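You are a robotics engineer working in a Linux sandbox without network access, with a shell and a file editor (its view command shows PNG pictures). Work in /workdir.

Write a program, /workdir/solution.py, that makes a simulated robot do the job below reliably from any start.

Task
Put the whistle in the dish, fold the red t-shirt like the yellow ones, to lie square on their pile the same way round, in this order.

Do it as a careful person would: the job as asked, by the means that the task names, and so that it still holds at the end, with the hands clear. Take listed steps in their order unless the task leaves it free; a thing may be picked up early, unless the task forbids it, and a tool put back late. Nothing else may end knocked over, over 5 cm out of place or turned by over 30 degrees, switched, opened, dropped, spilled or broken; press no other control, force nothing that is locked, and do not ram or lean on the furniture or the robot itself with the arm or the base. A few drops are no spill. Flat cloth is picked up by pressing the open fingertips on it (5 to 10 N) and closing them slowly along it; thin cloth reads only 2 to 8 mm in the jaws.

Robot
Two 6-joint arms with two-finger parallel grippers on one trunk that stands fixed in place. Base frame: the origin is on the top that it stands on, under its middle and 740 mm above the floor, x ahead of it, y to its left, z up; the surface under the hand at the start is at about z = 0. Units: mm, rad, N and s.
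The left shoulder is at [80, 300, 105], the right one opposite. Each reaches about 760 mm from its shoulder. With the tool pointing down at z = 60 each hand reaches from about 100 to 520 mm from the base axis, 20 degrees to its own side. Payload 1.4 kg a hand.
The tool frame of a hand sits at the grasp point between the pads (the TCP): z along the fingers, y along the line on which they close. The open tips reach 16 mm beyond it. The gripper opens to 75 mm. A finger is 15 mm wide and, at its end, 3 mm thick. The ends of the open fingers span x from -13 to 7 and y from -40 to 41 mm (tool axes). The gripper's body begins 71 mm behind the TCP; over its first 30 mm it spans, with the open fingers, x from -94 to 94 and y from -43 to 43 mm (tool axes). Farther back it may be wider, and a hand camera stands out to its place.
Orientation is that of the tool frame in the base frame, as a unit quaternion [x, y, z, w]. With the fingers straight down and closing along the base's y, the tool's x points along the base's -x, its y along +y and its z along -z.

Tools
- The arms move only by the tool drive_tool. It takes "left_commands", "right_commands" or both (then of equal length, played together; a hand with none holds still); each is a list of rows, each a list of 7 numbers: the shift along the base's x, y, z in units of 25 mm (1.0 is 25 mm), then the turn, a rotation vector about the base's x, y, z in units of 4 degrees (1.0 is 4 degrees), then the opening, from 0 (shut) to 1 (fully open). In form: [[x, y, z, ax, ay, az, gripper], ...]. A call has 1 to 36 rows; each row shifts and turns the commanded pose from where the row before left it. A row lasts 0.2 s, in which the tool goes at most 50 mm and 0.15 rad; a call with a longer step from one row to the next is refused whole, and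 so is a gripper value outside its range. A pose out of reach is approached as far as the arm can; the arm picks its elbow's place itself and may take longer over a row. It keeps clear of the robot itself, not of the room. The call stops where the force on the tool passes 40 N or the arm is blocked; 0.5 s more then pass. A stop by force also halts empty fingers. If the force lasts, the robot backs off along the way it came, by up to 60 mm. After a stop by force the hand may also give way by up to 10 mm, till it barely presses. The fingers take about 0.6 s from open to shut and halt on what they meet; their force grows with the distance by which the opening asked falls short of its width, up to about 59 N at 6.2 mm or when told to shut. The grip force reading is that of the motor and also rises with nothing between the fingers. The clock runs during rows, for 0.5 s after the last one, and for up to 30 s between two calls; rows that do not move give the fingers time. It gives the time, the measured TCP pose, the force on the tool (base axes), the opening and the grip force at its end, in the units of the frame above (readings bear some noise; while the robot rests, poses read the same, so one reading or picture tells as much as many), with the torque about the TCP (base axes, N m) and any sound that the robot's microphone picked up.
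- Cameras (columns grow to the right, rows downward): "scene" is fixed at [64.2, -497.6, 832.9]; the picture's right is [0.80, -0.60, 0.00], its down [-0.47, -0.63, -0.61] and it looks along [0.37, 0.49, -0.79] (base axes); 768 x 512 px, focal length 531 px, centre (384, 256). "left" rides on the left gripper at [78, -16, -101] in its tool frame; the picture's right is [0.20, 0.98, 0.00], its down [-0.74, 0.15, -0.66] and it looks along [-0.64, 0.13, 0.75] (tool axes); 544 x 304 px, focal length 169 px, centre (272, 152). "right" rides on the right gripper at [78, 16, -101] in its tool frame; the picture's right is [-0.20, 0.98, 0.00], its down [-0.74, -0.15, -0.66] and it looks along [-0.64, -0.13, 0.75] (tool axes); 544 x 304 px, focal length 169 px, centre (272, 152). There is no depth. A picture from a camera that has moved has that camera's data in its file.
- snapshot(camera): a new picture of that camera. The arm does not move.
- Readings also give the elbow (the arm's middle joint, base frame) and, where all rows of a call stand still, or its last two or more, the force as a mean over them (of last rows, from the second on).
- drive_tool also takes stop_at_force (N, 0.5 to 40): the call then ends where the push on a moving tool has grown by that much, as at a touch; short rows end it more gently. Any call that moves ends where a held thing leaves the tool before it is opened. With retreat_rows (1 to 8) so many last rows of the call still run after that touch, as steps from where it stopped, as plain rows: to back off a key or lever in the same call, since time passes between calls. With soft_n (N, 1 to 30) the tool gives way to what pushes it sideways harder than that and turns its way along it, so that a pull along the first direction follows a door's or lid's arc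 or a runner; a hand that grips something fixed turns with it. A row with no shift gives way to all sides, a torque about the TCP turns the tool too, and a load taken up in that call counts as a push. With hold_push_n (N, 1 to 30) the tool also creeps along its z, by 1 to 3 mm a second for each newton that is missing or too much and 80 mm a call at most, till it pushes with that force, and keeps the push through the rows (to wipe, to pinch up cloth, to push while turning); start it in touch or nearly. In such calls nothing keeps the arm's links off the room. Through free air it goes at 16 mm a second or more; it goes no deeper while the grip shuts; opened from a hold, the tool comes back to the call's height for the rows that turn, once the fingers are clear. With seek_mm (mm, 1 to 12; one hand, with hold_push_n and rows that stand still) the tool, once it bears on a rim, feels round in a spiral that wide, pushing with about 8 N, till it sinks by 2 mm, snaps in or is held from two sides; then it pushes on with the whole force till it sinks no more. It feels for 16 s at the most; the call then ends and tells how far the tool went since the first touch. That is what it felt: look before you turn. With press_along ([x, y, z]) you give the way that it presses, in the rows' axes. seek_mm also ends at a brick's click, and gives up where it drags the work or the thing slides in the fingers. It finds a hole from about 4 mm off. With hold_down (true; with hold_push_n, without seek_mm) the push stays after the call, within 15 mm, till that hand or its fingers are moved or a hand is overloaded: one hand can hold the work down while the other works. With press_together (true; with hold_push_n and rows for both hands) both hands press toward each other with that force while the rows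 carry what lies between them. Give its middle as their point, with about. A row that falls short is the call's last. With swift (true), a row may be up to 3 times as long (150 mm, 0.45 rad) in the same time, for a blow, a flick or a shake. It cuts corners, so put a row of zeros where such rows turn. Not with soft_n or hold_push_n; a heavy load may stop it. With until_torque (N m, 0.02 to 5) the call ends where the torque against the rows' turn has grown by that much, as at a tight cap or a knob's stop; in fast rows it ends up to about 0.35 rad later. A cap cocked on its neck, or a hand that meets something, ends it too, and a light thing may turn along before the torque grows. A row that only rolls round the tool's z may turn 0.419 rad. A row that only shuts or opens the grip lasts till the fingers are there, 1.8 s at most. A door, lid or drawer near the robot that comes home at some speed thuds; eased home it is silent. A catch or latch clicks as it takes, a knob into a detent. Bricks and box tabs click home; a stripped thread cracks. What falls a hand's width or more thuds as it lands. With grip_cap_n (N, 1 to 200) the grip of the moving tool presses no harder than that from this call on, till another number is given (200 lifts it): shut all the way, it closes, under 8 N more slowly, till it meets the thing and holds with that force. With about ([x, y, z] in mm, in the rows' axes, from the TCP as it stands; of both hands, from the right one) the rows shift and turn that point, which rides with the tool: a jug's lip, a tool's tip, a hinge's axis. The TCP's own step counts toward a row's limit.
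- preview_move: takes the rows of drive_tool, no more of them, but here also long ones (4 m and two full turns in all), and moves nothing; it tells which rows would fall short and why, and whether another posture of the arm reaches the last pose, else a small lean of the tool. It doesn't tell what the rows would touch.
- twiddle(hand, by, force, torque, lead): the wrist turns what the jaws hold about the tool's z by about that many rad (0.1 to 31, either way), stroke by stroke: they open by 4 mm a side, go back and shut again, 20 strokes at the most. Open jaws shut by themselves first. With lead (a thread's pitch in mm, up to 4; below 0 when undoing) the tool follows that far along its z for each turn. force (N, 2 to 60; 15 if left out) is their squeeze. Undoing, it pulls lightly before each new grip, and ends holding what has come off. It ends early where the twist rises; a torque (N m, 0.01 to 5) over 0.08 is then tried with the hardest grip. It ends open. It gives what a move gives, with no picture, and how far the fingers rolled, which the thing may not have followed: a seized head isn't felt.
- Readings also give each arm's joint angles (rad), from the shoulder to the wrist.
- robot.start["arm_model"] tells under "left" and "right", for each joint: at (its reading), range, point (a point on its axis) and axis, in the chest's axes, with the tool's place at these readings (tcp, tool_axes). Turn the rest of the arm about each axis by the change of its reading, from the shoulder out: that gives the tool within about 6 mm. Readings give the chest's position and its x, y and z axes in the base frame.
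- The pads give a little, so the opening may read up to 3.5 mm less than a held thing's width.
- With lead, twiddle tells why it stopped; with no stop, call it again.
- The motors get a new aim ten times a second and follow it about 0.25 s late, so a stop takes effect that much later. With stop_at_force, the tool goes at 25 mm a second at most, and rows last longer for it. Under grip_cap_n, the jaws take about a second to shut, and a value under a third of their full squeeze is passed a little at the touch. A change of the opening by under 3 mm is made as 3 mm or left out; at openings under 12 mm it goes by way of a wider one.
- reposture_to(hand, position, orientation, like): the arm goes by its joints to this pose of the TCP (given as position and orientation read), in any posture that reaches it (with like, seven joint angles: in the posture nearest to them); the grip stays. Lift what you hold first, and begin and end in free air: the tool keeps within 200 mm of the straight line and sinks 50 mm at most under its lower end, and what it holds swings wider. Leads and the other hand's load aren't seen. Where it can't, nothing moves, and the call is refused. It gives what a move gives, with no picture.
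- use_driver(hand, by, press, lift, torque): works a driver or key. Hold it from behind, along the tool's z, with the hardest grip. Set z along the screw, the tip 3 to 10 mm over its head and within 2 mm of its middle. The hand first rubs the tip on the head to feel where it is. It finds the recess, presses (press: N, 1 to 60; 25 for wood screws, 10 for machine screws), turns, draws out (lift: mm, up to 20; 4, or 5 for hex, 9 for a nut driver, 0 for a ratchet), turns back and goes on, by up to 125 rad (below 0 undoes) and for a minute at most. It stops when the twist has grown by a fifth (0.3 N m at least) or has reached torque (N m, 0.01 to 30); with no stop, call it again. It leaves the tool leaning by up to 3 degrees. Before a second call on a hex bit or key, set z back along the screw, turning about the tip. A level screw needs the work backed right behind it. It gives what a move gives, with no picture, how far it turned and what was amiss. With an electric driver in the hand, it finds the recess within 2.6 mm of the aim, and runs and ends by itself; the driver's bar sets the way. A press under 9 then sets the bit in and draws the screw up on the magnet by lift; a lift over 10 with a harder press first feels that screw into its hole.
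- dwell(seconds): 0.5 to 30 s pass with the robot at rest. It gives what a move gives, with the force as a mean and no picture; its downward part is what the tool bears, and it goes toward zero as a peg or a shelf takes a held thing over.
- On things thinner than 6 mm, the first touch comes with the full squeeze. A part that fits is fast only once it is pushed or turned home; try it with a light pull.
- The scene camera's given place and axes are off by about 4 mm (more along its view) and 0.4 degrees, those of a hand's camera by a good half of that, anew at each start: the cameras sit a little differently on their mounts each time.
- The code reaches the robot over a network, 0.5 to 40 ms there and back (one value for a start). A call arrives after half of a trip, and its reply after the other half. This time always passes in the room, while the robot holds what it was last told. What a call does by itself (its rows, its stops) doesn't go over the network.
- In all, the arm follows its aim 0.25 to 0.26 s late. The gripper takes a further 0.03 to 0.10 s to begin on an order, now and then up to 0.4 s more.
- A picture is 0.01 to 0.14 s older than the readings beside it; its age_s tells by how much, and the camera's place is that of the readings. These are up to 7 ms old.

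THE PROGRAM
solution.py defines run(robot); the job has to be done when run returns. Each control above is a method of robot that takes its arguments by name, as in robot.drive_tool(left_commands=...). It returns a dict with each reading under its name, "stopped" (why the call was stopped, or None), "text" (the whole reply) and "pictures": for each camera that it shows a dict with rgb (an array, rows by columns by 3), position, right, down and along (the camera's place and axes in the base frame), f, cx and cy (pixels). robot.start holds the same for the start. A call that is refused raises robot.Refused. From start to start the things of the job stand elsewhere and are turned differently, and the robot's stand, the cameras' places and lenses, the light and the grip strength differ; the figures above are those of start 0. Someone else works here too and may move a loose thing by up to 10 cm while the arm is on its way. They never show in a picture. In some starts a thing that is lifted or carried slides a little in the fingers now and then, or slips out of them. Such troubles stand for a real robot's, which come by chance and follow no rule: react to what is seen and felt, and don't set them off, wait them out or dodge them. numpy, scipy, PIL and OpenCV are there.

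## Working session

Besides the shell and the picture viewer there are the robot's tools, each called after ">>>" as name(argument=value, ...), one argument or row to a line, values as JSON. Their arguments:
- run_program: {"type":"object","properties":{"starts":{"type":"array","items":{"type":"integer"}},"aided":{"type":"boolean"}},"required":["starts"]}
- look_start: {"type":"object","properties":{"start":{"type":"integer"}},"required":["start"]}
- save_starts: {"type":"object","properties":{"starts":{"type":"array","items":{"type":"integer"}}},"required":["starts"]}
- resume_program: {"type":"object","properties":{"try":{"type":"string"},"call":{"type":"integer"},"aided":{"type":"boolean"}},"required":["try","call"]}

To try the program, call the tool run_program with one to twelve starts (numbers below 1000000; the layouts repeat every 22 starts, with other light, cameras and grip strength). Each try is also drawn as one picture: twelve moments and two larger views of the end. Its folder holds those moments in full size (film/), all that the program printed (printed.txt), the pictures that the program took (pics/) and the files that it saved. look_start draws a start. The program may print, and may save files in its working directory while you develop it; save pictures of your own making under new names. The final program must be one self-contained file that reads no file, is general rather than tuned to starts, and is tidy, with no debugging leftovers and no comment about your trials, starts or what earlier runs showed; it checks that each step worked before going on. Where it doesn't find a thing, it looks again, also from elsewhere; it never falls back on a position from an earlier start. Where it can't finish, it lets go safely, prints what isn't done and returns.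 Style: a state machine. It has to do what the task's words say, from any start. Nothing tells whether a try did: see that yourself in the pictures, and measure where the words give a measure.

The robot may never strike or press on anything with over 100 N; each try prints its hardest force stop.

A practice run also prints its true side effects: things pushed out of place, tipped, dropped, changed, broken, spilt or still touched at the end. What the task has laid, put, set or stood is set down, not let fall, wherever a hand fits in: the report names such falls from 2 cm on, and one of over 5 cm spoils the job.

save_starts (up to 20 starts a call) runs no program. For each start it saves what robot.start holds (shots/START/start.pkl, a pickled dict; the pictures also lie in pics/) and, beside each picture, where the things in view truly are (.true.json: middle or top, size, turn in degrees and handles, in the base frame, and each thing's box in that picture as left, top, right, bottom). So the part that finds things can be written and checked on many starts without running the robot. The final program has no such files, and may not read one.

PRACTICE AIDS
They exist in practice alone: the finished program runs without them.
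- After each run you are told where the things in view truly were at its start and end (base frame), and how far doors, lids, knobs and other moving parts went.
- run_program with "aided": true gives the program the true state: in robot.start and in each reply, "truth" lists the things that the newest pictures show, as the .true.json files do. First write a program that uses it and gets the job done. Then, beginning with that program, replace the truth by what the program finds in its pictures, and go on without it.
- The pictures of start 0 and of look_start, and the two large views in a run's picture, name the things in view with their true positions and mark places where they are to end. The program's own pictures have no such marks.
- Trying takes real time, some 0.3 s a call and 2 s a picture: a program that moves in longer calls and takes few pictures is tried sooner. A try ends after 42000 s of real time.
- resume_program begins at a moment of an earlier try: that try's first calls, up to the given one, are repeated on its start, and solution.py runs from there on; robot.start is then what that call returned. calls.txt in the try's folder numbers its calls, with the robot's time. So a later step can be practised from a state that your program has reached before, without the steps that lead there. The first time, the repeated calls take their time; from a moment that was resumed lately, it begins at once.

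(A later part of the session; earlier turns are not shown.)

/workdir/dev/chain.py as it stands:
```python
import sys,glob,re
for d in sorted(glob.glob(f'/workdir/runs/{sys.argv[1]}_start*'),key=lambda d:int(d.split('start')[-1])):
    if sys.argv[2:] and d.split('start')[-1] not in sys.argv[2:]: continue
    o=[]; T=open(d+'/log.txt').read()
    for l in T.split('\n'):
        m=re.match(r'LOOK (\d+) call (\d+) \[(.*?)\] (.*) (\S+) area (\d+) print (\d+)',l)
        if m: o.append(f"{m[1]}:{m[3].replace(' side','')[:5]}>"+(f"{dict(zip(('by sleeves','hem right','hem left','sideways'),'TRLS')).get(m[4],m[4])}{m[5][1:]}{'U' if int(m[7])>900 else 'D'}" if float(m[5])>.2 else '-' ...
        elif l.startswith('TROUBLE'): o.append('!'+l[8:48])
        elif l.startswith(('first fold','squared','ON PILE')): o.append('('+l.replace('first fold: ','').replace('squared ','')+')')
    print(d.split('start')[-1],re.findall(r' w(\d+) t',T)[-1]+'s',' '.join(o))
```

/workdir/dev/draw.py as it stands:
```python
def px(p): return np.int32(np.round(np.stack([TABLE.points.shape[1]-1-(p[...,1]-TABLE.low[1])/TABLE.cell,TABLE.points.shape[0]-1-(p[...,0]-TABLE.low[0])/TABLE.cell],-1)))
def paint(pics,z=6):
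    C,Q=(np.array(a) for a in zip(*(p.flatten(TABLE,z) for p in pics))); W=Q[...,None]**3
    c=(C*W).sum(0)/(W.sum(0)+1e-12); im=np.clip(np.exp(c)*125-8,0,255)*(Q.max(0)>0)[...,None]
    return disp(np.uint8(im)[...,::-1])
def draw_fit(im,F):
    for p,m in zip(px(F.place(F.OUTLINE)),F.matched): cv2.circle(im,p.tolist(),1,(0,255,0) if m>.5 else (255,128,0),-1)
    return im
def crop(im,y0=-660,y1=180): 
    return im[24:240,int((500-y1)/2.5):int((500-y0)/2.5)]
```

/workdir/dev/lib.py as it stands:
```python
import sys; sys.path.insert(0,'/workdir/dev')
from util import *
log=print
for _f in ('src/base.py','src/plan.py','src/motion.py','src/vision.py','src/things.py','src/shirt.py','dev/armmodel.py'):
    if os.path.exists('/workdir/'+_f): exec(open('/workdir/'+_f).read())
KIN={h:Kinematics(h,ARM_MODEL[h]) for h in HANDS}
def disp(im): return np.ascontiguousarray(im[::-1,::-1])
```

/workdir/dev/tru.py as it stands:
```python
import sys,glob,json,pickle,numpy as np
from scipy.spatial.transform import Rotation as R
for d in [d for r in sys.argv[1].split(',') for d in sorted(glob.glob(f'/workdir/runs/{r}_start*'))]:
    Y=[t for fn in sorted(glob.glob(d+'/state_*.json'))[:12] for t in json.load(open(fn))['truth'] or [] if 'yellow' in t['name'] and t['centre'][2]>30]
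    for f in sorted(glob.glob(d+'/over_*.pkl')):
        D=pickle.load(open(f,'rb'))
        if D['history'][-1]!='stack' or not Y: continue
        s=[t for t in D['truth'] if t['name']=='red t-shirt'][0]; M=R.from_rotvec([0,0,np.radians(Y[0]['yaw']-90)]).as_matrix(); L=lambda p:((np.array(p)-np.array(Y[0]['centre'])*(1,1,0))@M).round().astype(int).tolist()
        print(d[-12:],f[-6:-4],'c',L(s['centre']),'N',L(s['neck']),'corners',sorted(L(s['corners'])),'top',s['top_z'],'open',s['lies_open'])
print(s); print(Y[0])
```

View /workdir/dev/m0.png

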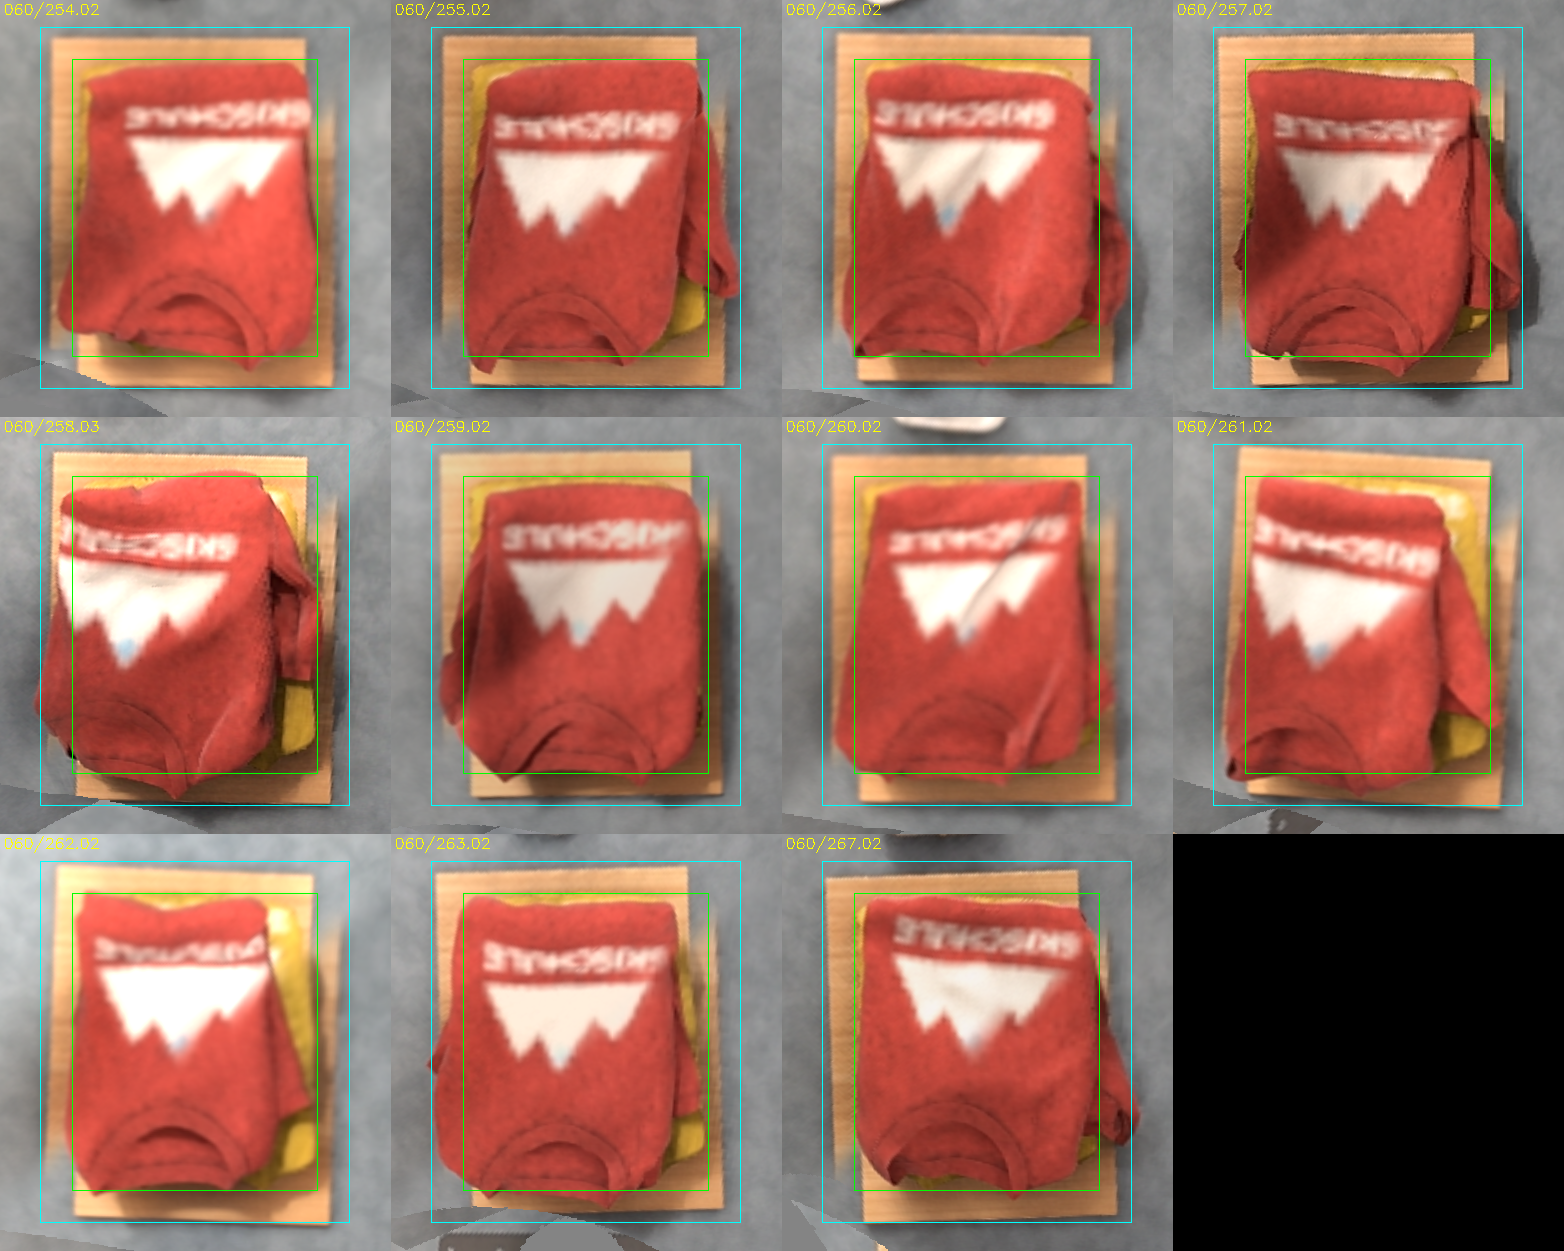

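```bash
cd /workdir; python3 dev/chain.py 060 2>&1 | fold -w 240; grep TROUBLE runs/060*/log.txt | cut -c1-200; cat dev/over.py
```

```text
254 6943s !the whistle is not in the jaws @ 1:>- 2:drag>L.21U 3:ends>L.48D 4:side>S.38U 5:drag>L.26D 6:ends>T.69D 7:diago>L.82D 8:side>S.81U 9:first>S.82D (<323,-167 90d 415x252> [17.68,52] 0.91) (collar 69 hem 225 101888) 10:secon>- (<271,
-162 85d 430x169> [9.92,5.98] 0.96) (<271,-162 85d 430x169> [9.92,5.98] 0.96) 11:half>- (<293,-90 85d 223x178> [8.06,2.75] 0.97) (ON PILE <292,209 2d 221x179> <291,212 6d 228x189> 0.86 {edges:0.45 size:0.38 outline:0.86 turn:0.45 squareness
:0.76 creases:0.46 print:0.28 collar:0.10}) 12:stack>- 13:stack>- 14:drag>R.22D 15:ends>- 16:drag>- 17:drag>- 18:ends>L.48U 19:side>L.45D 20:side>- 21:drag>-
255 7132s 1:>- 2:drag>L.23U !a hand is empty @grasp>take>check_hold 3:drag>L.22U 4:drag>- 5:ends>R.89U 6:sleev>T.83D 7:diago>L.77U 8:side>S.87D 9:side>S.79U 10:first>S.82D (<321,-195 90d 411x278> [22,39] 0.90) (collar 96 hem 248 108544) 11:
secon>- (<271,-188 82d 426x161> [14.76,11.81] 0.96) (<271,-188 82d 426x161> [14.76,11.81] 0.96) 12:half>- (<261,-73 83d 220x172> [12.20,7.09] 0.97) (ON PILE <300,179 2d 231x189> <302,186 5d 228x190> 1.15 {edges:0.95 size:0.88 outline:1.15 t
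urn:0.35 squareness:0.95 creases:1.02 print:0.49 collar:0.94}) 13:stack>- 14:stack>- 15:drag>- 16:drag>- 17:ends>R.79U !a hand is empty @grasp>take>check_hold 18:ends>R.81U 19:sleev>T.82D 20:diago>L.67D 21:side>S.82D 22:side>S.88D 23:first>
S.79D (<318,-199 89d 418x257> [21,42] 0.93) (collar 71 hem 235 106462) 24:secon>- (<265,-190 82d 434x172> [9.65,4.10] 0.97) (<265,-190 82d 434x172> [9.65,4.10] 0.97)
256 5674s 1:>- 2:drag>- 3:ends>L.26D 4:sleev>R.53D 5:drag>- 6:ends>- 7:drag>- 8:drag>- 9:ends>L.30D 10:drag>- 11:ends>R.88D 12:sleev>T.79D 13:diago>L.67D 14:side>S.83D 15:side>S.84U 16:first>S.79D (<326,-186 89d 414x262> [18.12,53] 0.94) (c
ollar 77 hem 244 108688) 17:secon>- (<273,-182 85d 424x165> [9.16,6.99] 0.97) (<273,-182 85d 424x165> [9.16,6.99] 0.97) 18:half>- (<285,-107 94d 202x177> [19.94,6.02] 0.97) (ON PILE <288,201 -6d 216x202> <291,206 -3d 223x189> 1.67 {edges:1.
00 size:1.29 outline:0.86 turn:0.31 squareness:0.85 creases:1.00 print:0.55 collar:1.67}) 19:stack>-
257 6827s !the whistle is not in the jaws @ 1:>- 2:drag>- 3:drag>- 4:ends>L.51D 5:side>L.60U 6:side>S.76D 7:diago>L.55D 8:side>S.53D 9:side>S.82U 10:first>S.80D (<310,-228 89d 423x265> [15.82,49] 0.93) (collar 85 hem 247 110544) 11:secon>- 
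(<261,-218 88d 429x167> [11.32,3.23] 0.97) (<261,-218 88d 429x167> [11.32,3.23] 0.97) 12:half>- (<287,-115 83d 213x189> [4.18,6.48] 0.95) (ON PILE <275,182 -10d 221x199> <283,187 -9d 227x195> 1.40 {edges:1.01 size:1.32 outline:0.86 turn:0.1
2 squareness:0.93 creases:1.40 print:0.28 collar:0.94}) 13:stack>- 14:stack>- !a hand is empty @grasp>take>check_hold 15:stack>- 16:drag>- 17:drag>- 18:ends>T.75D 19:diago>L.73D 20:side>S.89D 21:side>S.88U 22:first>S.84D (<314,-215 91d 422x
259> [21,57] 0.94) (collar 74 hem 238 109925)
258 5105s 1:>- 2:drag>R.21D 3:ends>R.42D 4:drag>- !stopped in row 4 (left hand): the held t 5:drag>- 6:drag>- 7:ends>R.38D 8:drag>- 9:ends>R.54D 10:sleev>T.75D 11:diago>L.76D 12:side>S.89U 13:first>S.86D (<333,-167 91d 415x274> [23,50] 0.92
) (collar 86 hem 247 112125) 14:secon>- (<285,-163 87d 433x161> [8.09,13.11] 0.97) (<285,-163 87d 433x161> [8.09,13.11] 0.97) 15:half>- (<310,-77 93d 220x170> [15.84,10.44] 0.95) !a hand does not hold all layers @ 16:half>- (<311,-95 93d 22
3x172> [7.53,9.36] 0.94) (ON PILE <293,276 -10d 232x183> <297,256 0d 227x190> 1.80 {edges:1.14 size:1.16 outline:1.73 turn:1.26 squareness:1.14 creases:1.80 print:1.00 collar:1.15}) 17:stack>-
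259 6824s !the whistle is not in the jaws @ 1:>- 2:drag>- 3:drag>- 4:ends>- 5:drag>- 6:ends>R.86D 7:sleev>T.79D 8:diago>L.85D 9:side>S.85D 10:side>S.82U 11:first>S.82D (<320,-191 91d 412x256> [17.96,55] 0.92) (collar 82 hem 228 105419) 12:s
econ>- (<271,-187 86d 423x159> [8.24,6.66] 0.96) (<271,-187 86d 423x159> [8.24,6.66] 0.96) 13:half>- (<264,-72 89d 211x174> [11.43,3.76] 0.97) (ON PILE <297,212 -15d 221x187> <299,207 -9d 218x190> 0.99 {edges:0.78 size:0.52 outline:0.59 tur
n:0.71 squareness:0.70 creases:0.99 print:0.20 collar:0.42}) 14:stack>- 15:stack>- !a hand is empty @grasp>take>check_hold 16:stack>- 17:drag>- 18:drag>- 19:drag>L.25U 20:ends>T.84U 21:diago>L.86D !a hand is empty @lift>check_hold 22:diago>
- 23:drag>-
260 5183s !the whistle is not in the jaws @ 1:>- 2:drag>- 3:drag>- 4:ends>- 5:drag>- 6:drag>- 7:ends>- 8:drag>- 9:ends>R.84U 10:sleev>T.74D 11:diago>L.81D 12:side>S.82D 13:side>S.80U 14:first>S.80D (<334,-170 89d 412x263> [21,49] 0.93) (col
lar 82 hem 243 107281) 15:secon>- (<281,-166 85d 421x161> [14.58,5.03] 0.97) (<281,-166 85d 421x161> [14.58,5.03] 0.97) 16:half>- (<281,-71 91d 223x176> [13.13,2.30] 0.98) (ON PILE <290,268 -3d 226x180> <295,262 0d 222x188> 1.55 {edges:0.67
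 size:1.05 outline:1.55 turn:0.41 squareness:0.97 creases:0.48 print:0.02 collar:0}) 17:stack>-
261 6926s 1:>- 2:drag>R.31D 3:ends>T.85D 4:diago>L.75D 5:side>S.89U 6:first>S.85D (<329,-170 92d 410x279> [22,57] 0.91) (collar 97 hem 235 111131) 7:secon>- (<276,-162 84d 428x148> [10.25,33] 0.95) (<276,-162 84d 428x148> [10.25,33] 0.95) 8
:drag>- 9:drag>- 10:ends>T.90U 11:diago>L.87D 12:side>S.85U 13:first>S.85D (<333,-170 88d 416x266> [18.22,56] 0.92) (collar 93 hem 244 110050) 14:secon>- (<277,-161 84d 430x154> [13.50,15.05] 0.95) (<277,-161 84d 430x154> [13.50,15.05] 0.95
) 15:half>- (<272,-80 87d 219x179> [12.17,2.89] 0.94) (ON PILE <292,246 -6d 225x178> <302,236 0d 228x185> 1.88 {edges:0.67 size:0.90 outline:1.81 turn:0.69 squareness:1.06 creases:1.02 print:0.70 collar:1.88}) 16:stack>- 17:stack>- 18:drag>
- 19:drag>- 20:ends>S.41D 21:drag>R.32D 22:ends>T.86D 23:diago>L.76D 24:side>S.83U
262 7189s 1:>- 2:drag>- 3:drag>- 4:ends>R.88U 5:sleev>T.83D 6:diago>L.69D 7:side>S.82D 8:side>S.88U 9:first>S.85D (<326,-167 90d 416x259> [22,54] 0.92) (collar 80 hem 240 106319) 10:secon>- (<273,-164 89d 418x152> [11.53,10.10] 0.98) (<273,
-164 89d 418x152> [11.53,10.10] 0.98) 11:half>- (<266,-82 87d 210x172> [13.08,2.67] 0.97) (ON PILE <304,294 0d 218x159> <305,279 0d 228x185> 1.43 {edges:0.32 size:1.22 outline:1.43 turn:0.06 squareness:0.88 creases:0.44 print:0.14 collar:0.
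21}) 12:stack>- 13:stack>- 14:drag>- 15:drag>- 16:ends>- 17:sleev>T.58D 18:diago>L.76D 19:side>S.81D 20:side>S.86U 21:first>S.88D (<325,-168 92d 417x266> [15.83,54] 0.92) (collar 93 hem 239 108119) 22:secon>- (<266,-163 89d 423x165> [7.89,1
2.31] 0.95) (<266,-163 89d 423x165> [7.89,12.31] 0.95) 23:half>- (<282,-75 89d 202x181> [10.10,8.71] 0.97)
263 6829s 1:>- 2:drag>- 3:drag>- 4:ends>R.90U 5:sleev>T.85D 6:diago>L.80D 7:side>S.86D 8:side>S.87U 9:first>S.85D (<332,-170 88d 414x250> [16.73,47] 0.93) (collar 75 hem 235 103075) 10:secon>- (<282,-164 84d 421x159> [10.25,7.75] 0.97) (<28
2,-164 84d 421x159> [10.25,7.75] 0.97) 11:half>- (<303,-90 88d 205x175> [15.59,4.85] 0.96) (ON PILE <285,308 -3d 225x180> <290,288 0d 217x187> 1.18 {edges:1.08 size:0.76 outline:1.18 turn:0.35 squareness:0.76 creases:0.32 print:0.14 collar:
0.21}) 12:stack>- 13:stack>- 14:drag>- 15:drag>R.24D 16:drag>- 17:drag>- 18:drag>- 19:ends>T.82D 20:diago>L.85D 21:side>S.85U 22:first>S.83D (<331,-172 90d 411x249> [17.04,57] 0.93) (collar 75 hem 233 103681) 23:secon>- (<277,-166 87d 422x1
55> [10.44,6.54] 0.95) (<277,-166 87d 422x155> [10.44,6.54] 0.95)
267 6804s 1:>- 2:drag>- 3:drag>- 4:ends>- 5:drag>- 6:drag>- 7:ends>T.79D 8:diago>L.76D 9:side>S.83U 10:first>S.77D (<283,-252 93d 406x255> [22,53] 0.92) (collar 68 hem 233 103356) 11:secon>- (<232,-251 84d 422x172> [11.30,5.29] 0.97) (<232,
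-251 84d 422x172> [11.30,5.29] 0.97) 12:half>- (<278,-142 84d 214x180> [15.67,8.42] 0.97) (ON PILE <264,125 2d 213x196> <264,132 0d 225x187> 1.35 {edges:1.19 size:1.14 outline:1.03 turn:0.22 squareness:0.92 creases:0.73 print:0.12 collar:1.
35}) 13:stack>- 14:stack>- 15:drag>- 16:drag>- 17:drag>- 18:ends>- 19:sleev>L.57U 20:side>S.61D 21:side>S.65U 22:diago>L.66D 23:side>S.54U 24:side>S.64D
273 6932s 1:>- 2:drag>- 3:drag>- 4:drag>- 5:ends>L.79D 6:side>S.88U 7:first>- (<312,-434 79d 183x292> [14.63,14.33] 0.80) 8:drag>- 9:drag>- 10:ends>L.51U 11:side>S.70D 12:side>S.72D 13:diago>L.74D 14:side>S.82U 15:first>S.53D (<265,-296 88d
 408x219> [12.74,42] 0.92) (collar 65 hem 203 86506) 16:side>S.55D 17:side>S.41D 18:drag>- 19:drag>- 20:ends>L.86D 21:side>S.69U 22:diago>L.87D 23:side>S.80U 24:first>S.74D (<266,-292 96d 395x235> [22,72] 0.93) (collar 72 hem 188 96694) 25:
side>S.79U
runs/060_start254/log.txt:TROUBLE the whistle is not in the jaws @
runs/060_start255/log.txt:TROUBLE a hand is empty @grasp>take>check_hold
runs/060_start255/log.txt:TROUBLE a hand is empty @grasp>take>check_hold
runs/060_start257/log.txt:TROUBLE the whistle is not in the jaws @
runs/060_start257/log.txt:TROUBLE a hand is empty @grasp>take>check_hold
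runs/060_start258/log.txt:TROUBLE stopped in row 4 (left hand): the held thing left the tool; the commanded pose is now the measured one @lift>move>play
runs/060_start258/log.txt:TROUBLE a hand does not hold all layers @
runs/060_start259/log.txt:TROUBLE the whistle is not in the jaws @
runs/060_start259/log.txt:TROUBLE a hand is empty @grasp>take>check_hold
runs/060_start259/log.txt:TROUBLE a hand is empty @lift>check_hold
runs/060_start260/log.txt:TROUBLE the whistle is not in the jaws @
"""over.py RUN[,RUN] [starts]: the looks from over the pile that show the red shirt, with measures"""
exec(open('/workdir/dev/lib.py').read()); exec(open('/workdir/dev/draw.py').read())
def pic(v):
    p=Picture.__new__(Picture); p.__dict__.update(v); p.rgb=np.float32(p.rgb); return p
ims=[]; S=float(os.environ.get('SC',1.3))
for d in [d for r in sys.argv[1].split(',') for d in sorted(glob.glob(f'/workdir/runs/{r}_start*'))]:
    if sys.argv[2:] and d.split('start')[-1] not in sys.argv[2:]: continue
    for f in sorted(glob.glob(d+'/over_*.pkl')):
        D=pickle.load(open(f,'rb'))
        if D['history'][-1]!='stack': continue
        P=[pic(v) for v in D['pics']]; pile=Block(*D['pile']); V=View(P,60,40)
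        try: c=Cloth(V)
        except Stuck: continue
        box=c.box(pile.yaw); L=pile.local(c.points); B=box.local(c.points); name=d.split('/')[-1].replace('_start','/')+'.'+f[-6:-4]
        print(name,'edges',(np.r_[L[:,0].max()-114,-L[:,0].min()-114,L[:,1].max()-94,-L[:,1].min()-94]).round(),'size',np.ptp(B[:,:2],axis=0).round(),'box',(2*box.half).round(),'out',np.r_[B[:,0].max()-box.half[0],-B[:,0].min()-box.half[0],B[:,1].max()-box.half[1],-B[:,1].min()-box.half[1]].round(),
              'yaw %.0f'%np.degrees(box.yaw-pile.yaw),'fill %.2f'%(c.area/np.ptp(B[:,:2],axis=0).prod()),'print',box.local(TABLE.points[c.print]).mean(0)[:2].round() if c.print.any() else None, *['%s %.2f'%kv for kv in sorted(c.flaws(pile).items(),key=lambda kv:-kv[1])[:2]],'cr %.3f'%c.creases(box))
        g=Grid((-160,-150),(160,150),1/S); g.points=pile.centre+g.points@turn(-pile.yaw*UP)
        C,Q=(np.array(a) for a in zip(*(p.flatten(g,60) for p in P))); W=(Q/(Q.max(0)+1e-9))[...,None]**40
        im=np.ascontiguousarray(np.uint8(np.clip(np.exp((C*W).sum(0)/(W.sum(0)+1e-12))*140-8,0,255))[::-1,::-1,::-1])
        def px(p): q=pile.local(p); return np.int32(np.stack([(150-q[...,1])*S,(160-q[...,0])*S],-1))
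        for m,col in ((0,(0,255,0)),(25,(255,255,0))): cv2.polylines(im,[px(pile._replace(half=FOLDED_HALF+m).corners())],True,col,1)
        cv2.putText(im,name,(3,14),0,.5,(0,255,255),1); ims.append(im)
montage(ims,int(os.environ.get('COLS',4)),'/workdir/dev/m0.png')
```

```bash
cd /workdir; SC=1.1 COLS=5 python3 dev/over.py 057; python3 dev/tru.py 057
```

```text
057/230.02 edges [  3.  10. -17.  24.] size [243. 189.] box [227. 179.] out [ 1. 15.  5.  5.] yaw 3 fill 0.87 print [37. 10.] edges 1.02 collar 0.94 cr 0.025
057/230.04 edges [ 0. 16. -8. 20.] size [239. 194.] box [233. 183.] out [1. 5. 7. 4.] yaw 5 fill 0.89 print [41. -1.] edges 0.83 turn 0.57 cr 0.032
057/231.05 edges [ 22. -21. -21.   4.] size [224. 169.] box [211. 159.] out [ 2. 12.  4.  6.] yaw 4 fill 0.88 print [37.  8.] size 1.20 edges 0.92 cr 0.024
057/232.02 edges [ -8.  10. -12.  26.] size [230. 202.] box [219. 187.] out [ 4.  7.  5. 10.] yaw 0 fill 0.82 print [36. -8.] creases 1.38 edges 1.08 cr 0.103
057/232.04 edges [-2. -2. -9.  9.] size [224. 184.] box [208. 174.] out [ 1. 15.  4.  6.] yaw -1 fill 0.87 print [42. -4.] creases 0.94 size 0.85 cr 0.071
057/233.02 edges [-8. 16. 10. 11.] size [242. 207.] box [227. 191.] out [ 5. 10.  8.  8.] yaw 3 fill 0.84 print [ 41. -13.] size 0.80 squareness 0.72 cr 0.031
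057/234.02 edges [ 12. -12.  -1.   7.] size [230. 195.] box [216. 176.] out [ 5.  9. 14.  4.] yaw 5 fill 0.83 print [ 29. -18.] creases 1.44 outline 0.95 cr 0.108
057/235.02 edges [-9. 21.  8.  9.] size [243. 204.] box [227. 184.] out [ 3. 13.  8. 12.] yaw -2 fill 0.80 print [37.  2.] squareness 0.89 edges 0.88 cr 0.027
057/236.02 edges [11. 10.  8. 21.] size [247. 216.] box [239. 199.] out [2. 7. 8. 9.] yaw 1 fill 0.86 print [39.  7.] size 1.15 edges 0.85 cr 0.035
057/237.02 edges [19. -3.  1. 16.] size [250. 200.] box [235. 183.] out [ 2. 13. 10.  6.] yaw -4 fill 0.83 print [41.  1.] size 0.90 edges 0.78 cr 0.026
057/238.02 edges [-5.  5. -0. 15.] size [227. 202.] box [216. 172.] out [ 2.  9. 17. 14.] yaw 0 fill 0.82 print [46. -2.] outline 1.12 squareness 0.84 cr 0.038
057/238.04 edges [-8. 12.  8.  8.] size [240. 204.] box [223. 182.] out [ 6. 11. 12. 10.] yaw -4 fill 0.82 print [43.  0.] squareness 0.84 outline 0.79 cr 0.039
057/239.03 edges [ 5. 11. -4. 11.] size [245. 195.] box [232. 178.] out [ 4.  9.  4. 13.] yaw -3 fill 0.85 print [40. -8.] outline 0.87 creases 0.86 cr 0.065
057/240.03 edges [15.  5.  1. -6.] size [245. 179.] box [226. 172.] out [ 3. 15.  4.  3.] yaw 5 fill 0.87 print [36. -2.] outline 0.86 collar 0.83 cr 0.034
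057/241.02 edges [ 4. -2. -4.  1.] size [236. 183.] box [219. 174.] out [ 5. 12.  1.  8.] yaw -3 fill 0.84 print [ 38. -24.] collar 1.04 creases 0.81 cr 0.061
057_start230 02 c [12, -21, 64] N [-107, -2, 52] corners [[-111, 58, 61], [-93, -108, 34], [105, 76, 72], [114, -93, 67]] top 93.0 open 0.28
057_start230 04 c [13, -9, 64] N [-119, -6, 51] corners [[-130, 39, 51], [-91, -90, 56], [100, 84, 76], [115, -92, 64]] top 93.0 open 0.29
057_start231 05 c [33, -13, 68] N [-79, -4, 52] corners [[-85, 63, 58], [-66, -93, 58], [113, 68, 76], [123, -79, 81]] top 90.0 open 0.23
057_start232 02 c [4, -10, 64] N [-115, 4, 49] corners [[-126, 50, 48], [-91, -104, 23], [93, 67, 72], [105, -81, 67]] top 96.0 open 0.27
057_start232 04 c [18, -7, 67] N [-95, 13, 51] corners [[-93, 81, 72], [-80, -96, 66], [99, 72, 83], [101, -92, 62]] top 99.0 open 0.25
057_start233 02 c [3, -1, 65] N [-119, -3, 43] corners [[-113, 86, 58], [-107, -100, 45], [100, -76, 66], [104, 78, 66]] top 88.0 open 0.29
057_start234 02 c [16, -15, 69] N [-88, 6, 51] corners [[-97, 63, 52], [-95, -85, 71], [96, -90, 74], [106, 71, 64]] top 105.0 open 0.25
057_start235 02 c [-1, 0, 66] N [-121, 8, 46] corners [[-109, 97, 62], [-106, -89, 50], [99, 71, 70], [100, -76, 68]] top 89.0 open 0.29
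057_start236 02 c [13, -6, 63] N [-113, 3, 50] corners [[-109, 81, 51], [-103, -86, 47], [115, 72, 73], [119, -87, 63]] top 89.0 open 0.31
057_start237 02 c [24, -12, 64] N [-96, -13, 51] corners [[-90, -99, 52], [-80, 95, 61], [111, 69, 75], [130, -88, 67]] top 89.0 open 0.29
057_start238 02 c [10, -8, 65] N [-107, 3, 51] corners [[-110, 71, 59], [-70, -114, 51], [105, -84, 62], [106, 71, 72]] top 89.0 open 0.27
057_start238 04 c [4, 0, 64] N [-116, 4, 50] corners [[-114, 80, 56], [-105, -86, 50], [93, 81, 74], [104, -82, 66]] top 92.0 open 0.29
057_start239 03 c [11, -8, 66] N [-116, 0, 50] corners [[-114, 66, 57], [-112, -78, 45], [102, -92, 77], [107, 61, 79]] top 89.0 open 0.28
057_start240 03 c [29, 3, 67] N [-91, -26, 51] corners [[-101, 68, 60], [-72, -82, 54], [112, 94, 63], [126, -59, 79]] top 95.0 open 0.27
057_start241 02 c [24, -3, 67] N [-102, 7, 51] corners [[-114, 49, 50], [-99, -70, 63], [111, -78, 75], [111, 68, 91]] top 97.0 open 0.26
{'name': 'red t-shirt', 'centre': [316.0, 280.0, 67.0], 'corners': [[176.0, 327.0, 50.0], [195.0, 209.0, 63.0], [406.0, 208.0, 75.0], [401.0, 354.0, 91.0]], 'top_z': 97.0, 'own_corners': [[247.0, 215.0, 51.0], [285.0, 355.0, 59.0], [255.0, 263.0, 53.0], [295.0, 328.0, 77.0]], 'lies_open': 0.26, 'neck': [190.0, 285.0, 51.0]}
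{'name': 'folded yellow t-shirt', 'centre': [292.0, 282.0, 39.0], 'size': [189.0, 229.0, 21.0], 'yaw': 92.0, 'tilt': 0, 'foot_top_z': [29.0, 50.0]}
```

View /workdir/dev/m0.png

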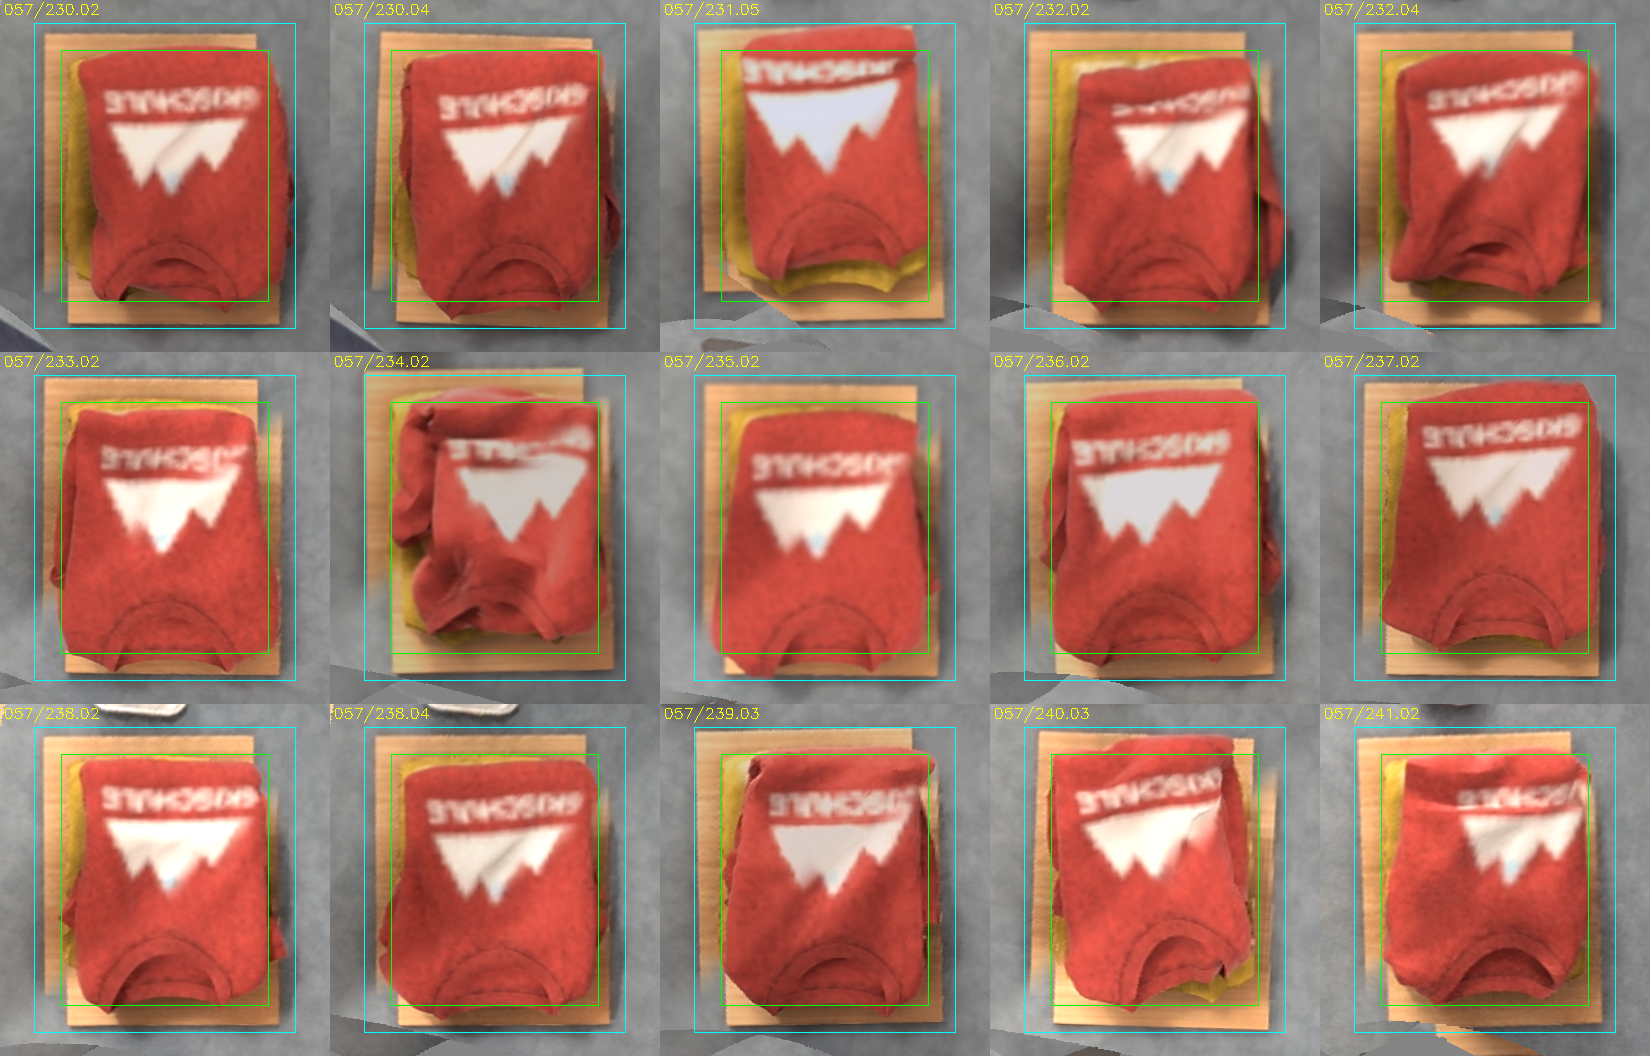

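```bash
cd /workdir; sed -n 1,340p src/job.py
```

```text
MOST_SECONDS, MOST_STATES, MOST_FAILURES = 39000, 400, 10
FIRST_DEMAND = 0.82  # the flaw that passes at the first attempt; each further one may be a little worse, up to 1
FOLD_U = 84.0  # from the shirt's middle to a side fold
MISSES = Grid((-40, -40), (41, 41), 2.5).points.reshape(-1, 3)

# A way to hang the shirt from two spots and lay it out again. length: between the hands, at most;
# drop: how far it hangs down; flap: what the left hand turns over at the end.
Lay = namedtuple("Lay", "name spots length drop flap", defaults=(0,))


def pair(left, right):
    return {"left": left, "right": right}


def mirrored(point, origin, normal):
    return point - 2 * normal * ((point - origin) @ normal)


class Job:
    """The state machine. Each state is a method that returns the name of the next one."""

    def __init__(self, robot):
        self.robot = robot
        self.arms = Arms(robot)
        self.plan = self.arms.plan
        self.eyes = Eyes(self.arms)
        self.pile = self.dish = self.whistle = self.held = self.cloth = self.fit = self.choice = None
        self.front = 0.0
        self.history = []
        self.began, self.states, self.failures = time.time(), 0, 0
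        self.whistle_done = self.shirt_done = False

    def run(self):
        state = "survey"
        while state != "done" and self.spent() < 1 and self.failures <= MOST_FAILURES:
            self.states += 1
            log("STATE", state)
            try:
                state = getattr(self, state)()
            except (Stuck, self.robot.Refused) as trouble:
                log("TROUBLE", trouble, where())
                self.failures += 1
                state = self.recover()
        self.let_go()
        with contextlib.suppress(Stuck, self.robot.Refused):
            self.arms.travel({h: self.arms.parked(h) for h in HANDS})
        if not self.whistle_done:
            print("Not done: the whistle is not in the dish.")
        if not self.shirt_done:
            print("Not done: the red t-shirt does not lie neatly folded on the pile.")

    def spent(self):
        """The share of its time and steps that the job has used."""
        return max((time.time() - self.began) / MOST_SECONDS, self.states / MOST_STATES)

    def recover(self):
        if self.held and self.arms.width("left") > 10 and self.failures < 6:
            return "place_whistle"
        self.let_go()
        return "inspect" if self.whistle_done else "find_whistle" if self.pile else "survey"

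    # ---- Looking

    def look(self, lookout=0):
        self.arms.travel({h: self.arms.parked(h, lookout)._replace(grip=0.0 if h == "left" and self.held else 0.3) for h in HANDS})
        pictures = []
        for camera in ("scene",) + HANDS:
            pictures.append(self.eyes.picture(camera))
            self.eyes.learn(pictures[-1])
        return pictures

    def look_at_pile(self):
        """Pictures from straight over two opposite corners of the pile, where its height does not shift its edges."""
        arms, pictures = self.arms, []
        for lookout, corner in zip((1, 2), self.pile.corners()[::2]):
            axes = arms.parked("left", lookout).axes
            goal = pair(Pose(at_height(corner, 460) - axes @ LEFT_CAMERA, axes, 0.3), arms.parked("right"))
            arms.travel(*self.plan.track(goal, [goal]))
            pictures.append(self.eyes.picture("left"))
        return pictures

    def table(self):
        return TABLE.points[..., 0] < self.front - 12

    def free_table(self):
        """The table beside the pile, as far as the left hand reaches."""
        return self.table() & ~self.pile.holds(TABLE.points, 16) & (norm(TABLE.points - self.plan.kin["left"].base) < 700)

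    def around(self, thing):
        return self.free_table() & (norm(TABLE.points - thing.centre) < 190)

    def search(self, find, area, pictures):
        """Find a thing, with more pictures from other places where need be."""
        thing = find(pictures, area) or find(pictures[1:], area)
        for lookout in (3, 2, 0):
            if thing is None:
                more = self.look(lookout)
                pictures = pictures + more
                thing = find(pictures, area) or find(more, area) or find(more[1:], area)
        if thing is None:
            raise Stuck("a thing is not in sight")
        return thing

    def keep_off(self):
        self.plan.blocks = [self.pile._replace(half=self.pile.half + 12, top=PILE_TOP + 5), self.dish]

    def left_limit(self):
        """How far to the left the shirt may be spread."""
        return min(self.pile.corners()[:, 1].min() - 45, self.dish.corners()[:, 1].min() - 25, 60)

    def fold_limit(self):
        """How far to the left an edge may lie for both hands to take it, one behind the other."""
        rear, front = self.pile.corners()[2:, 1]
        return min(rear - 52, front - 82)

    def survey(self):
        self.eyes.learn(self.eyes.picture("scene"))
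        pictures = self.look(0) + self.look(1)
        self.front = front_edge(pictures)
        self.pile = self.search(find_pile, self.table(), pictures)
        log("pile", self.pile, "front", self.front, variant(self))
        return "find_whistle"

    # ---- Moving

    def reading(self, hand, point):
        """What the hand's position reads when it truly is at this point."""
        return point - self.eyes.error(hand, point)

    def stop(self, points, azimuths, leans=None, room=0):
        """Poses with the shut fingertips at these points."""
        tips = {h: self.plan.within_reach(h, self.reading(h, p), room) for h, p in points.items()}
        return {h: Pose.from_tip(p, self.plan.easy(h, p, azimuths[h], (leans or {}).get(h, 0)), 0.0) for h, p in tips.items()}

    def hover_and_look(self, poses, height):
        """A picture from each hand over its pose; from higher up where too little of the table shows."""
        self.arms.hover(poses, height)
        pictures = {h: self.eyes.picture(h) for h in poses}
        if lost := [h for h, picture in pictures.items() if picture.trust < 1]:
            self.arms.hover(poses, height + 70, 0)
            pictures.update({h: self.eyes.picture(h) for h in lost})
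            log("  higher", lost, [p.trust for p in pictures.values()])
            self.arms.hover(poses, height, 0)
        return pictures

    def rehearse(self, poses):
        """Hover over poses that the hands are to reach later, to see how far off their readings are there."""
        self.hover_and_look({h: p._replace(grip=0.3) for h, p in poses.items()}, 45)
        log("  rehearse", [self.eyes.error(h, p.position) for h, p in poses.items()])

    def lower(self, hands):
        """Bring what these hands hold down to the table, clear of the pile and the dish."""
        start = {h: self.arms.aim[h] for h in hands}
        points = {h: at_height(self.whistle.centre, 6) if self.held else at_height(p.tip, 25) for h, p in start.items()}
        if not self.held:
            shift = Y * max(max(p[1] for p in points.values()) - self.left_limit() + 60, 0)
            points = {h: p - shift for h, p in points.items()}
        azimuths = {h: self.arms.joints(h)[0] - self.arms.joints(h)[5] for h in hands}
        above = {h: at_height(p, max(start[h].tip[2] * 0.8, 100)) for h, p in points.items()}
        self.arms.move(*self.plan.track(start, [self.stop(above, azimuths), self.stop(points, azimuths)]), by_joints=True)

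    def height(self, hand):
        """How far the fingertips are over the table or the pile."""
        tip = self.arms.aim[hand].tip
        return tip[2] - (PILE_TOP if self.pile and self.pile.holds(tip, 20) else 0)

    def let_go(self):
        """Lower what the hands may hold, open them and lift them clear."""
        arms = self.arms
        for hands in (HANDS, ["right"], ["left"]):
            arms.settle(hands)
            holding = [h for h in hands if arms.grip[h] == 0 and arms.width(h) > 1 and self.height(h) > 75]
            with contextlib.suppress(Stuck, self.robot.Refused):
                if holding:
                    self.lower(holding)
            busy = [h for h in hands if arms.grip[h] == 0 or self.height(h) < 65]
            with contextlib.suppress(Stuck, self.robot.Refused):
                if busy:
                    arms.release(busy, 0.45)
        with contextlib.suppress(Stuck, self.robot.Refused):
            arms.part()
        self.held = None

    # ---- The whistle

    def astride(self, point, thing):
        return self.plan.astride("left", point, thing.yaw, self.arms.pose("left").axes, self.held and self.held.axes)

    def close_look(self, find, thing, grip, distance):
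        """Hover by a thing with the left hand until its camera shows the thing where it was expected."""
        for _ in range(4):
            point = self.reading("left", thing.centre) + 24 * UP
            axes = self.astride(point, thing)
            self.arms.hover({"left": Pose(point - axes @ vec(18, 0, distance), axes, grip)}, 0, 50)
            area, pictures = self.around(thing), [self.eyes.picture("left")]
            found = find(pictures, area) or find(pictures + [self.eyes.picture("scene")], area)
            log("close", thing, found)
            if found and norm(found.centre - thing.centre) < 25 and abs(wrap(found.yaw - thing.yaw, np.pi)) < 0.35:
                return found
            before, thing = thing, found or self.search(find, self.free_table(), self.look(1))
            if not found and norm(thing.centre - before.centre) < 12:
                return thing
        raise Stuck("a thing does not stay put")

    def touch_down(self, thing, z, grip):
        """Lower the left hand over a thing to this height, and on until it touches."""
        arms = self.arms
        point = thing.centre - self.eyes.error("left", arms.pose("left").position) + z * UP
        pose = Pose(point, self.astride(point, thing), grip)
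        arms.hover({"left": pose}, 42, 50)
        arms.move({"left": pose._replace(position=point + 24 * UP)}, pace=(10, 0.14))
        arms.arrive({"left": arms.aim["left"]})
        arms.move({"left": arms.aim["left"]._replace(position=arms.aim["left"].position - 19 * UP)}, pace=(10, 0.14))
        arms.play([{"left": arms.aim["left"]}] * 7, hold_push_n=3, press_along=[0, 0, -1])
        arms.settle(["left"], 6.0)

    def find_whistle(self):
        pictures = self.look(1)
        self.dish = self.search(find_dish, self.free_table(), pictures)
        self.whistle = self.search(find_whistle, self.free_table(), pictures)
        self.keep_off()
        log("whistle", self.whistle, "dish", self.dish)
        self.whistle_done = self.dish.holds(self.whistle.centre, -14)
        if not self.whistle_done:
            return "pick_whistle"
        self.failures = 0
        return "done" if self.shirt_done else "inspect"

    def pick_whistle(self):
        arms = self.arms
        self.whistle = self.close_look(find_whistle, self.whistle, 0.78, 95)
        self.touch_down(self.whistle, 16, 0.78)
        arms.move(arms.shifted(["left"], 3 * UP))
        arms.play([{"left": arms.aim["left"]._replace(grip=0.0)}], grip_cap_n=20)
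        if not 10 < arms.width("left") < 30:
            arms.release(["left"], 0.65)
            raise Stuck("the whistle is not in the jaws")
        self.held = arms.pose("left")
        arms.move(arms.shifted(["left"], 35 * UP), pace=(20, 0.14))
        return "place_whistle"

    def place_whistle(self):
        self.dish = self.close_look(find_dish, self.dish, 0.0, 150)
        self.arms.check_hold(["left"])
        self.touch_down(self.dish, self.held.position[2] + 4, 0.0)
        self.held = None
        self.arms.release(["left"], 0.42)
        return "find_whistle"

    # ---- Spreading the shirt

    def inspect(self):
        """Look at the shirt and choose the next step."""
        last = self.history[-1] if self.history and self.failures < 3 else None
        pictures = self.look(0)
        self.cloth = Cloth(View(pictures, 6))
        for lookout in (1, 2):
            if self.cloth.hidden > (0.02 if last in ("first side", "second side", "half") else 0.08):
                pictures += self.look(lookout)
                self.cloth = Cloth(View(pictures, 6))
        stacked = self.pile.holds(self.cloth.centre, 40)
        if stacked:
            self.cloth = Cloth(View(pictures, PILE_TOP + 15))
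        else:
            self.pile = find_pile(pictures, self.table()) or self.pile
        self.dish = find_dish(pictures, self.around(self.dish)) or self.dish
        self.keep_off()
        self.fit = max((Fit(self.cloth, shape) for shape in SHAPES), key=lambda fit: fit.score)
        dump(self, pictures)
        if last == "half" and stacked:
            self.did("stack")
            return "check_pile"
        if last in ("second side", "half") and self.squared(214, 22, 205):
            return "stack"
        if last in ("first side", "second side") and self.squared(425, 30, 203):
            return "fold_in_half"
        if last == "first side" and self.half_folded():
            return "fold_second_side"
        for self.choice in self.lays(last):
            if self.can_lay(self.choice):
                return "lay"
        return "drag_out"

    def did(self, name):
        self.history.append(name)
        self.failures = 0
        return "inspect"

    def spot(self, edge, inward=None, depth=27, **how):
        inward = self.cloth.inward(edge) if inward is None else inward
        return Spot.edge(edge + (depth + 4 * (self.failures % 3)) * inward, bearing(inward), **how)

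    def corner(self, place, outward):
        """The spot for the cloth's corner near a place of the fitted shape."""
        return self.spot(self.cloth.extreme(self.fit.rotation @ unit((*outward, 0)), self.fit.place(vec(*place, 0))))

    def edge(self, place):
        return self.spot(self.cloth.nearest_edge(self.fit.place(vec(*place, 0))))

    def hem_corner(self):
        """The spot for the far hem corner, taken from the side."""
        return self.spot(self.cloth.nearest_edge(self.fit.place(vec(150, -24, 0))), -self.fit.rotation[:, 0], 24,
                         play=0.3, tilt=0.08)

    def lays(self, last):
        """Ways to go on from how the shirt lies, the best first."""
        fit, cloth = self.fit, self.cloth
        shape = fit.shape if fit.score > (0.25 if last == "sleeves" else 0.42) and last else None
        twice = self.history[-2:] == [last] * 2
        if shape is SIDEWAYS and cloth.face_up and fit.score > 0.8 - 0.03 * self.history[-10:].count("diagonal"):
            hem, shoulder = self.hem_corner(), Spot.pinch(fit.place(vec(FOLD_U, -378, 0)), bearing(fit.rotation[:, 0]), 0.3)
            yield Lay("first side", pair(hem, shoulder), (hem.point - shoulder.point) @ fit.rotation[:, 1] + 2, 340, 132)
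        if shape is SIDEWAYS and ("diagonal" in self.history[-2:] if cloth.face_up else fit.score > 0.77 or not twice):
            for place in ((82, -412), (110, -397)):
                yield Lay("side", pair(self.corner((150, 0), (1, 1)), self.edge(place)), 385, 350)
        if shape is SIDEWAYS:
            yield Lay("diagonal", pair(self.corner((-125, 0), (-1, 1)), self.corner((248, -310), (1, -0.2))), 480, 295)
        if shape is HEM_LEFT:
            for place in ((268, -295), (255, -325), (240, -355)):
                yield Lay("side", pair(self.corner((0, 0), (-0.3, 1)), self.edge(place)), 390, 345)
        if shape is BY_SLEEVES:
            yield Lay("diagonal", pair(self.corner((335, 150), (1, 1)), self.corner((0, -238), (-0.2, -1))), 480, 295)
        if last == "ends" or (shape is HEM_RIGHT and last != "sleeves"):
            tips = cloth.extreme(unit((-0.4, 1, 0))), cloth.extreme(unit((1, -0.3 if shape is HEM_RIGHT else 0.25, 0)))
            if norm(tips[0] - tips[1]) > 300:
                yield Lay("sleeves", pair(*map(self.spot, tips)), 480, 355)
        if last == "drag":
            tips = cloth.ends()
            if norm(tips[0] - tips[1]) > (410 if twice else 450):
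                yield Lay("ends", pair(*map(self.spot, tips)), 480, 330)

    def lay_tops(self, lay, length, x):
        """Where the hands hold the shirt so that it hangs free and straight."""
        y = min(self.left_limit() - 30, self.fold_limit() - 16 if lay.flap else np.inf)
        return pair(vec(x, y, lay.drop + 52 + 0.44 * lay.flap), vec(x, y - length, lay.drop + 52))

    def lay_line(self, lay, length):
        """Where the hands begin to draw the hanging shirt in, and where they come down.
```

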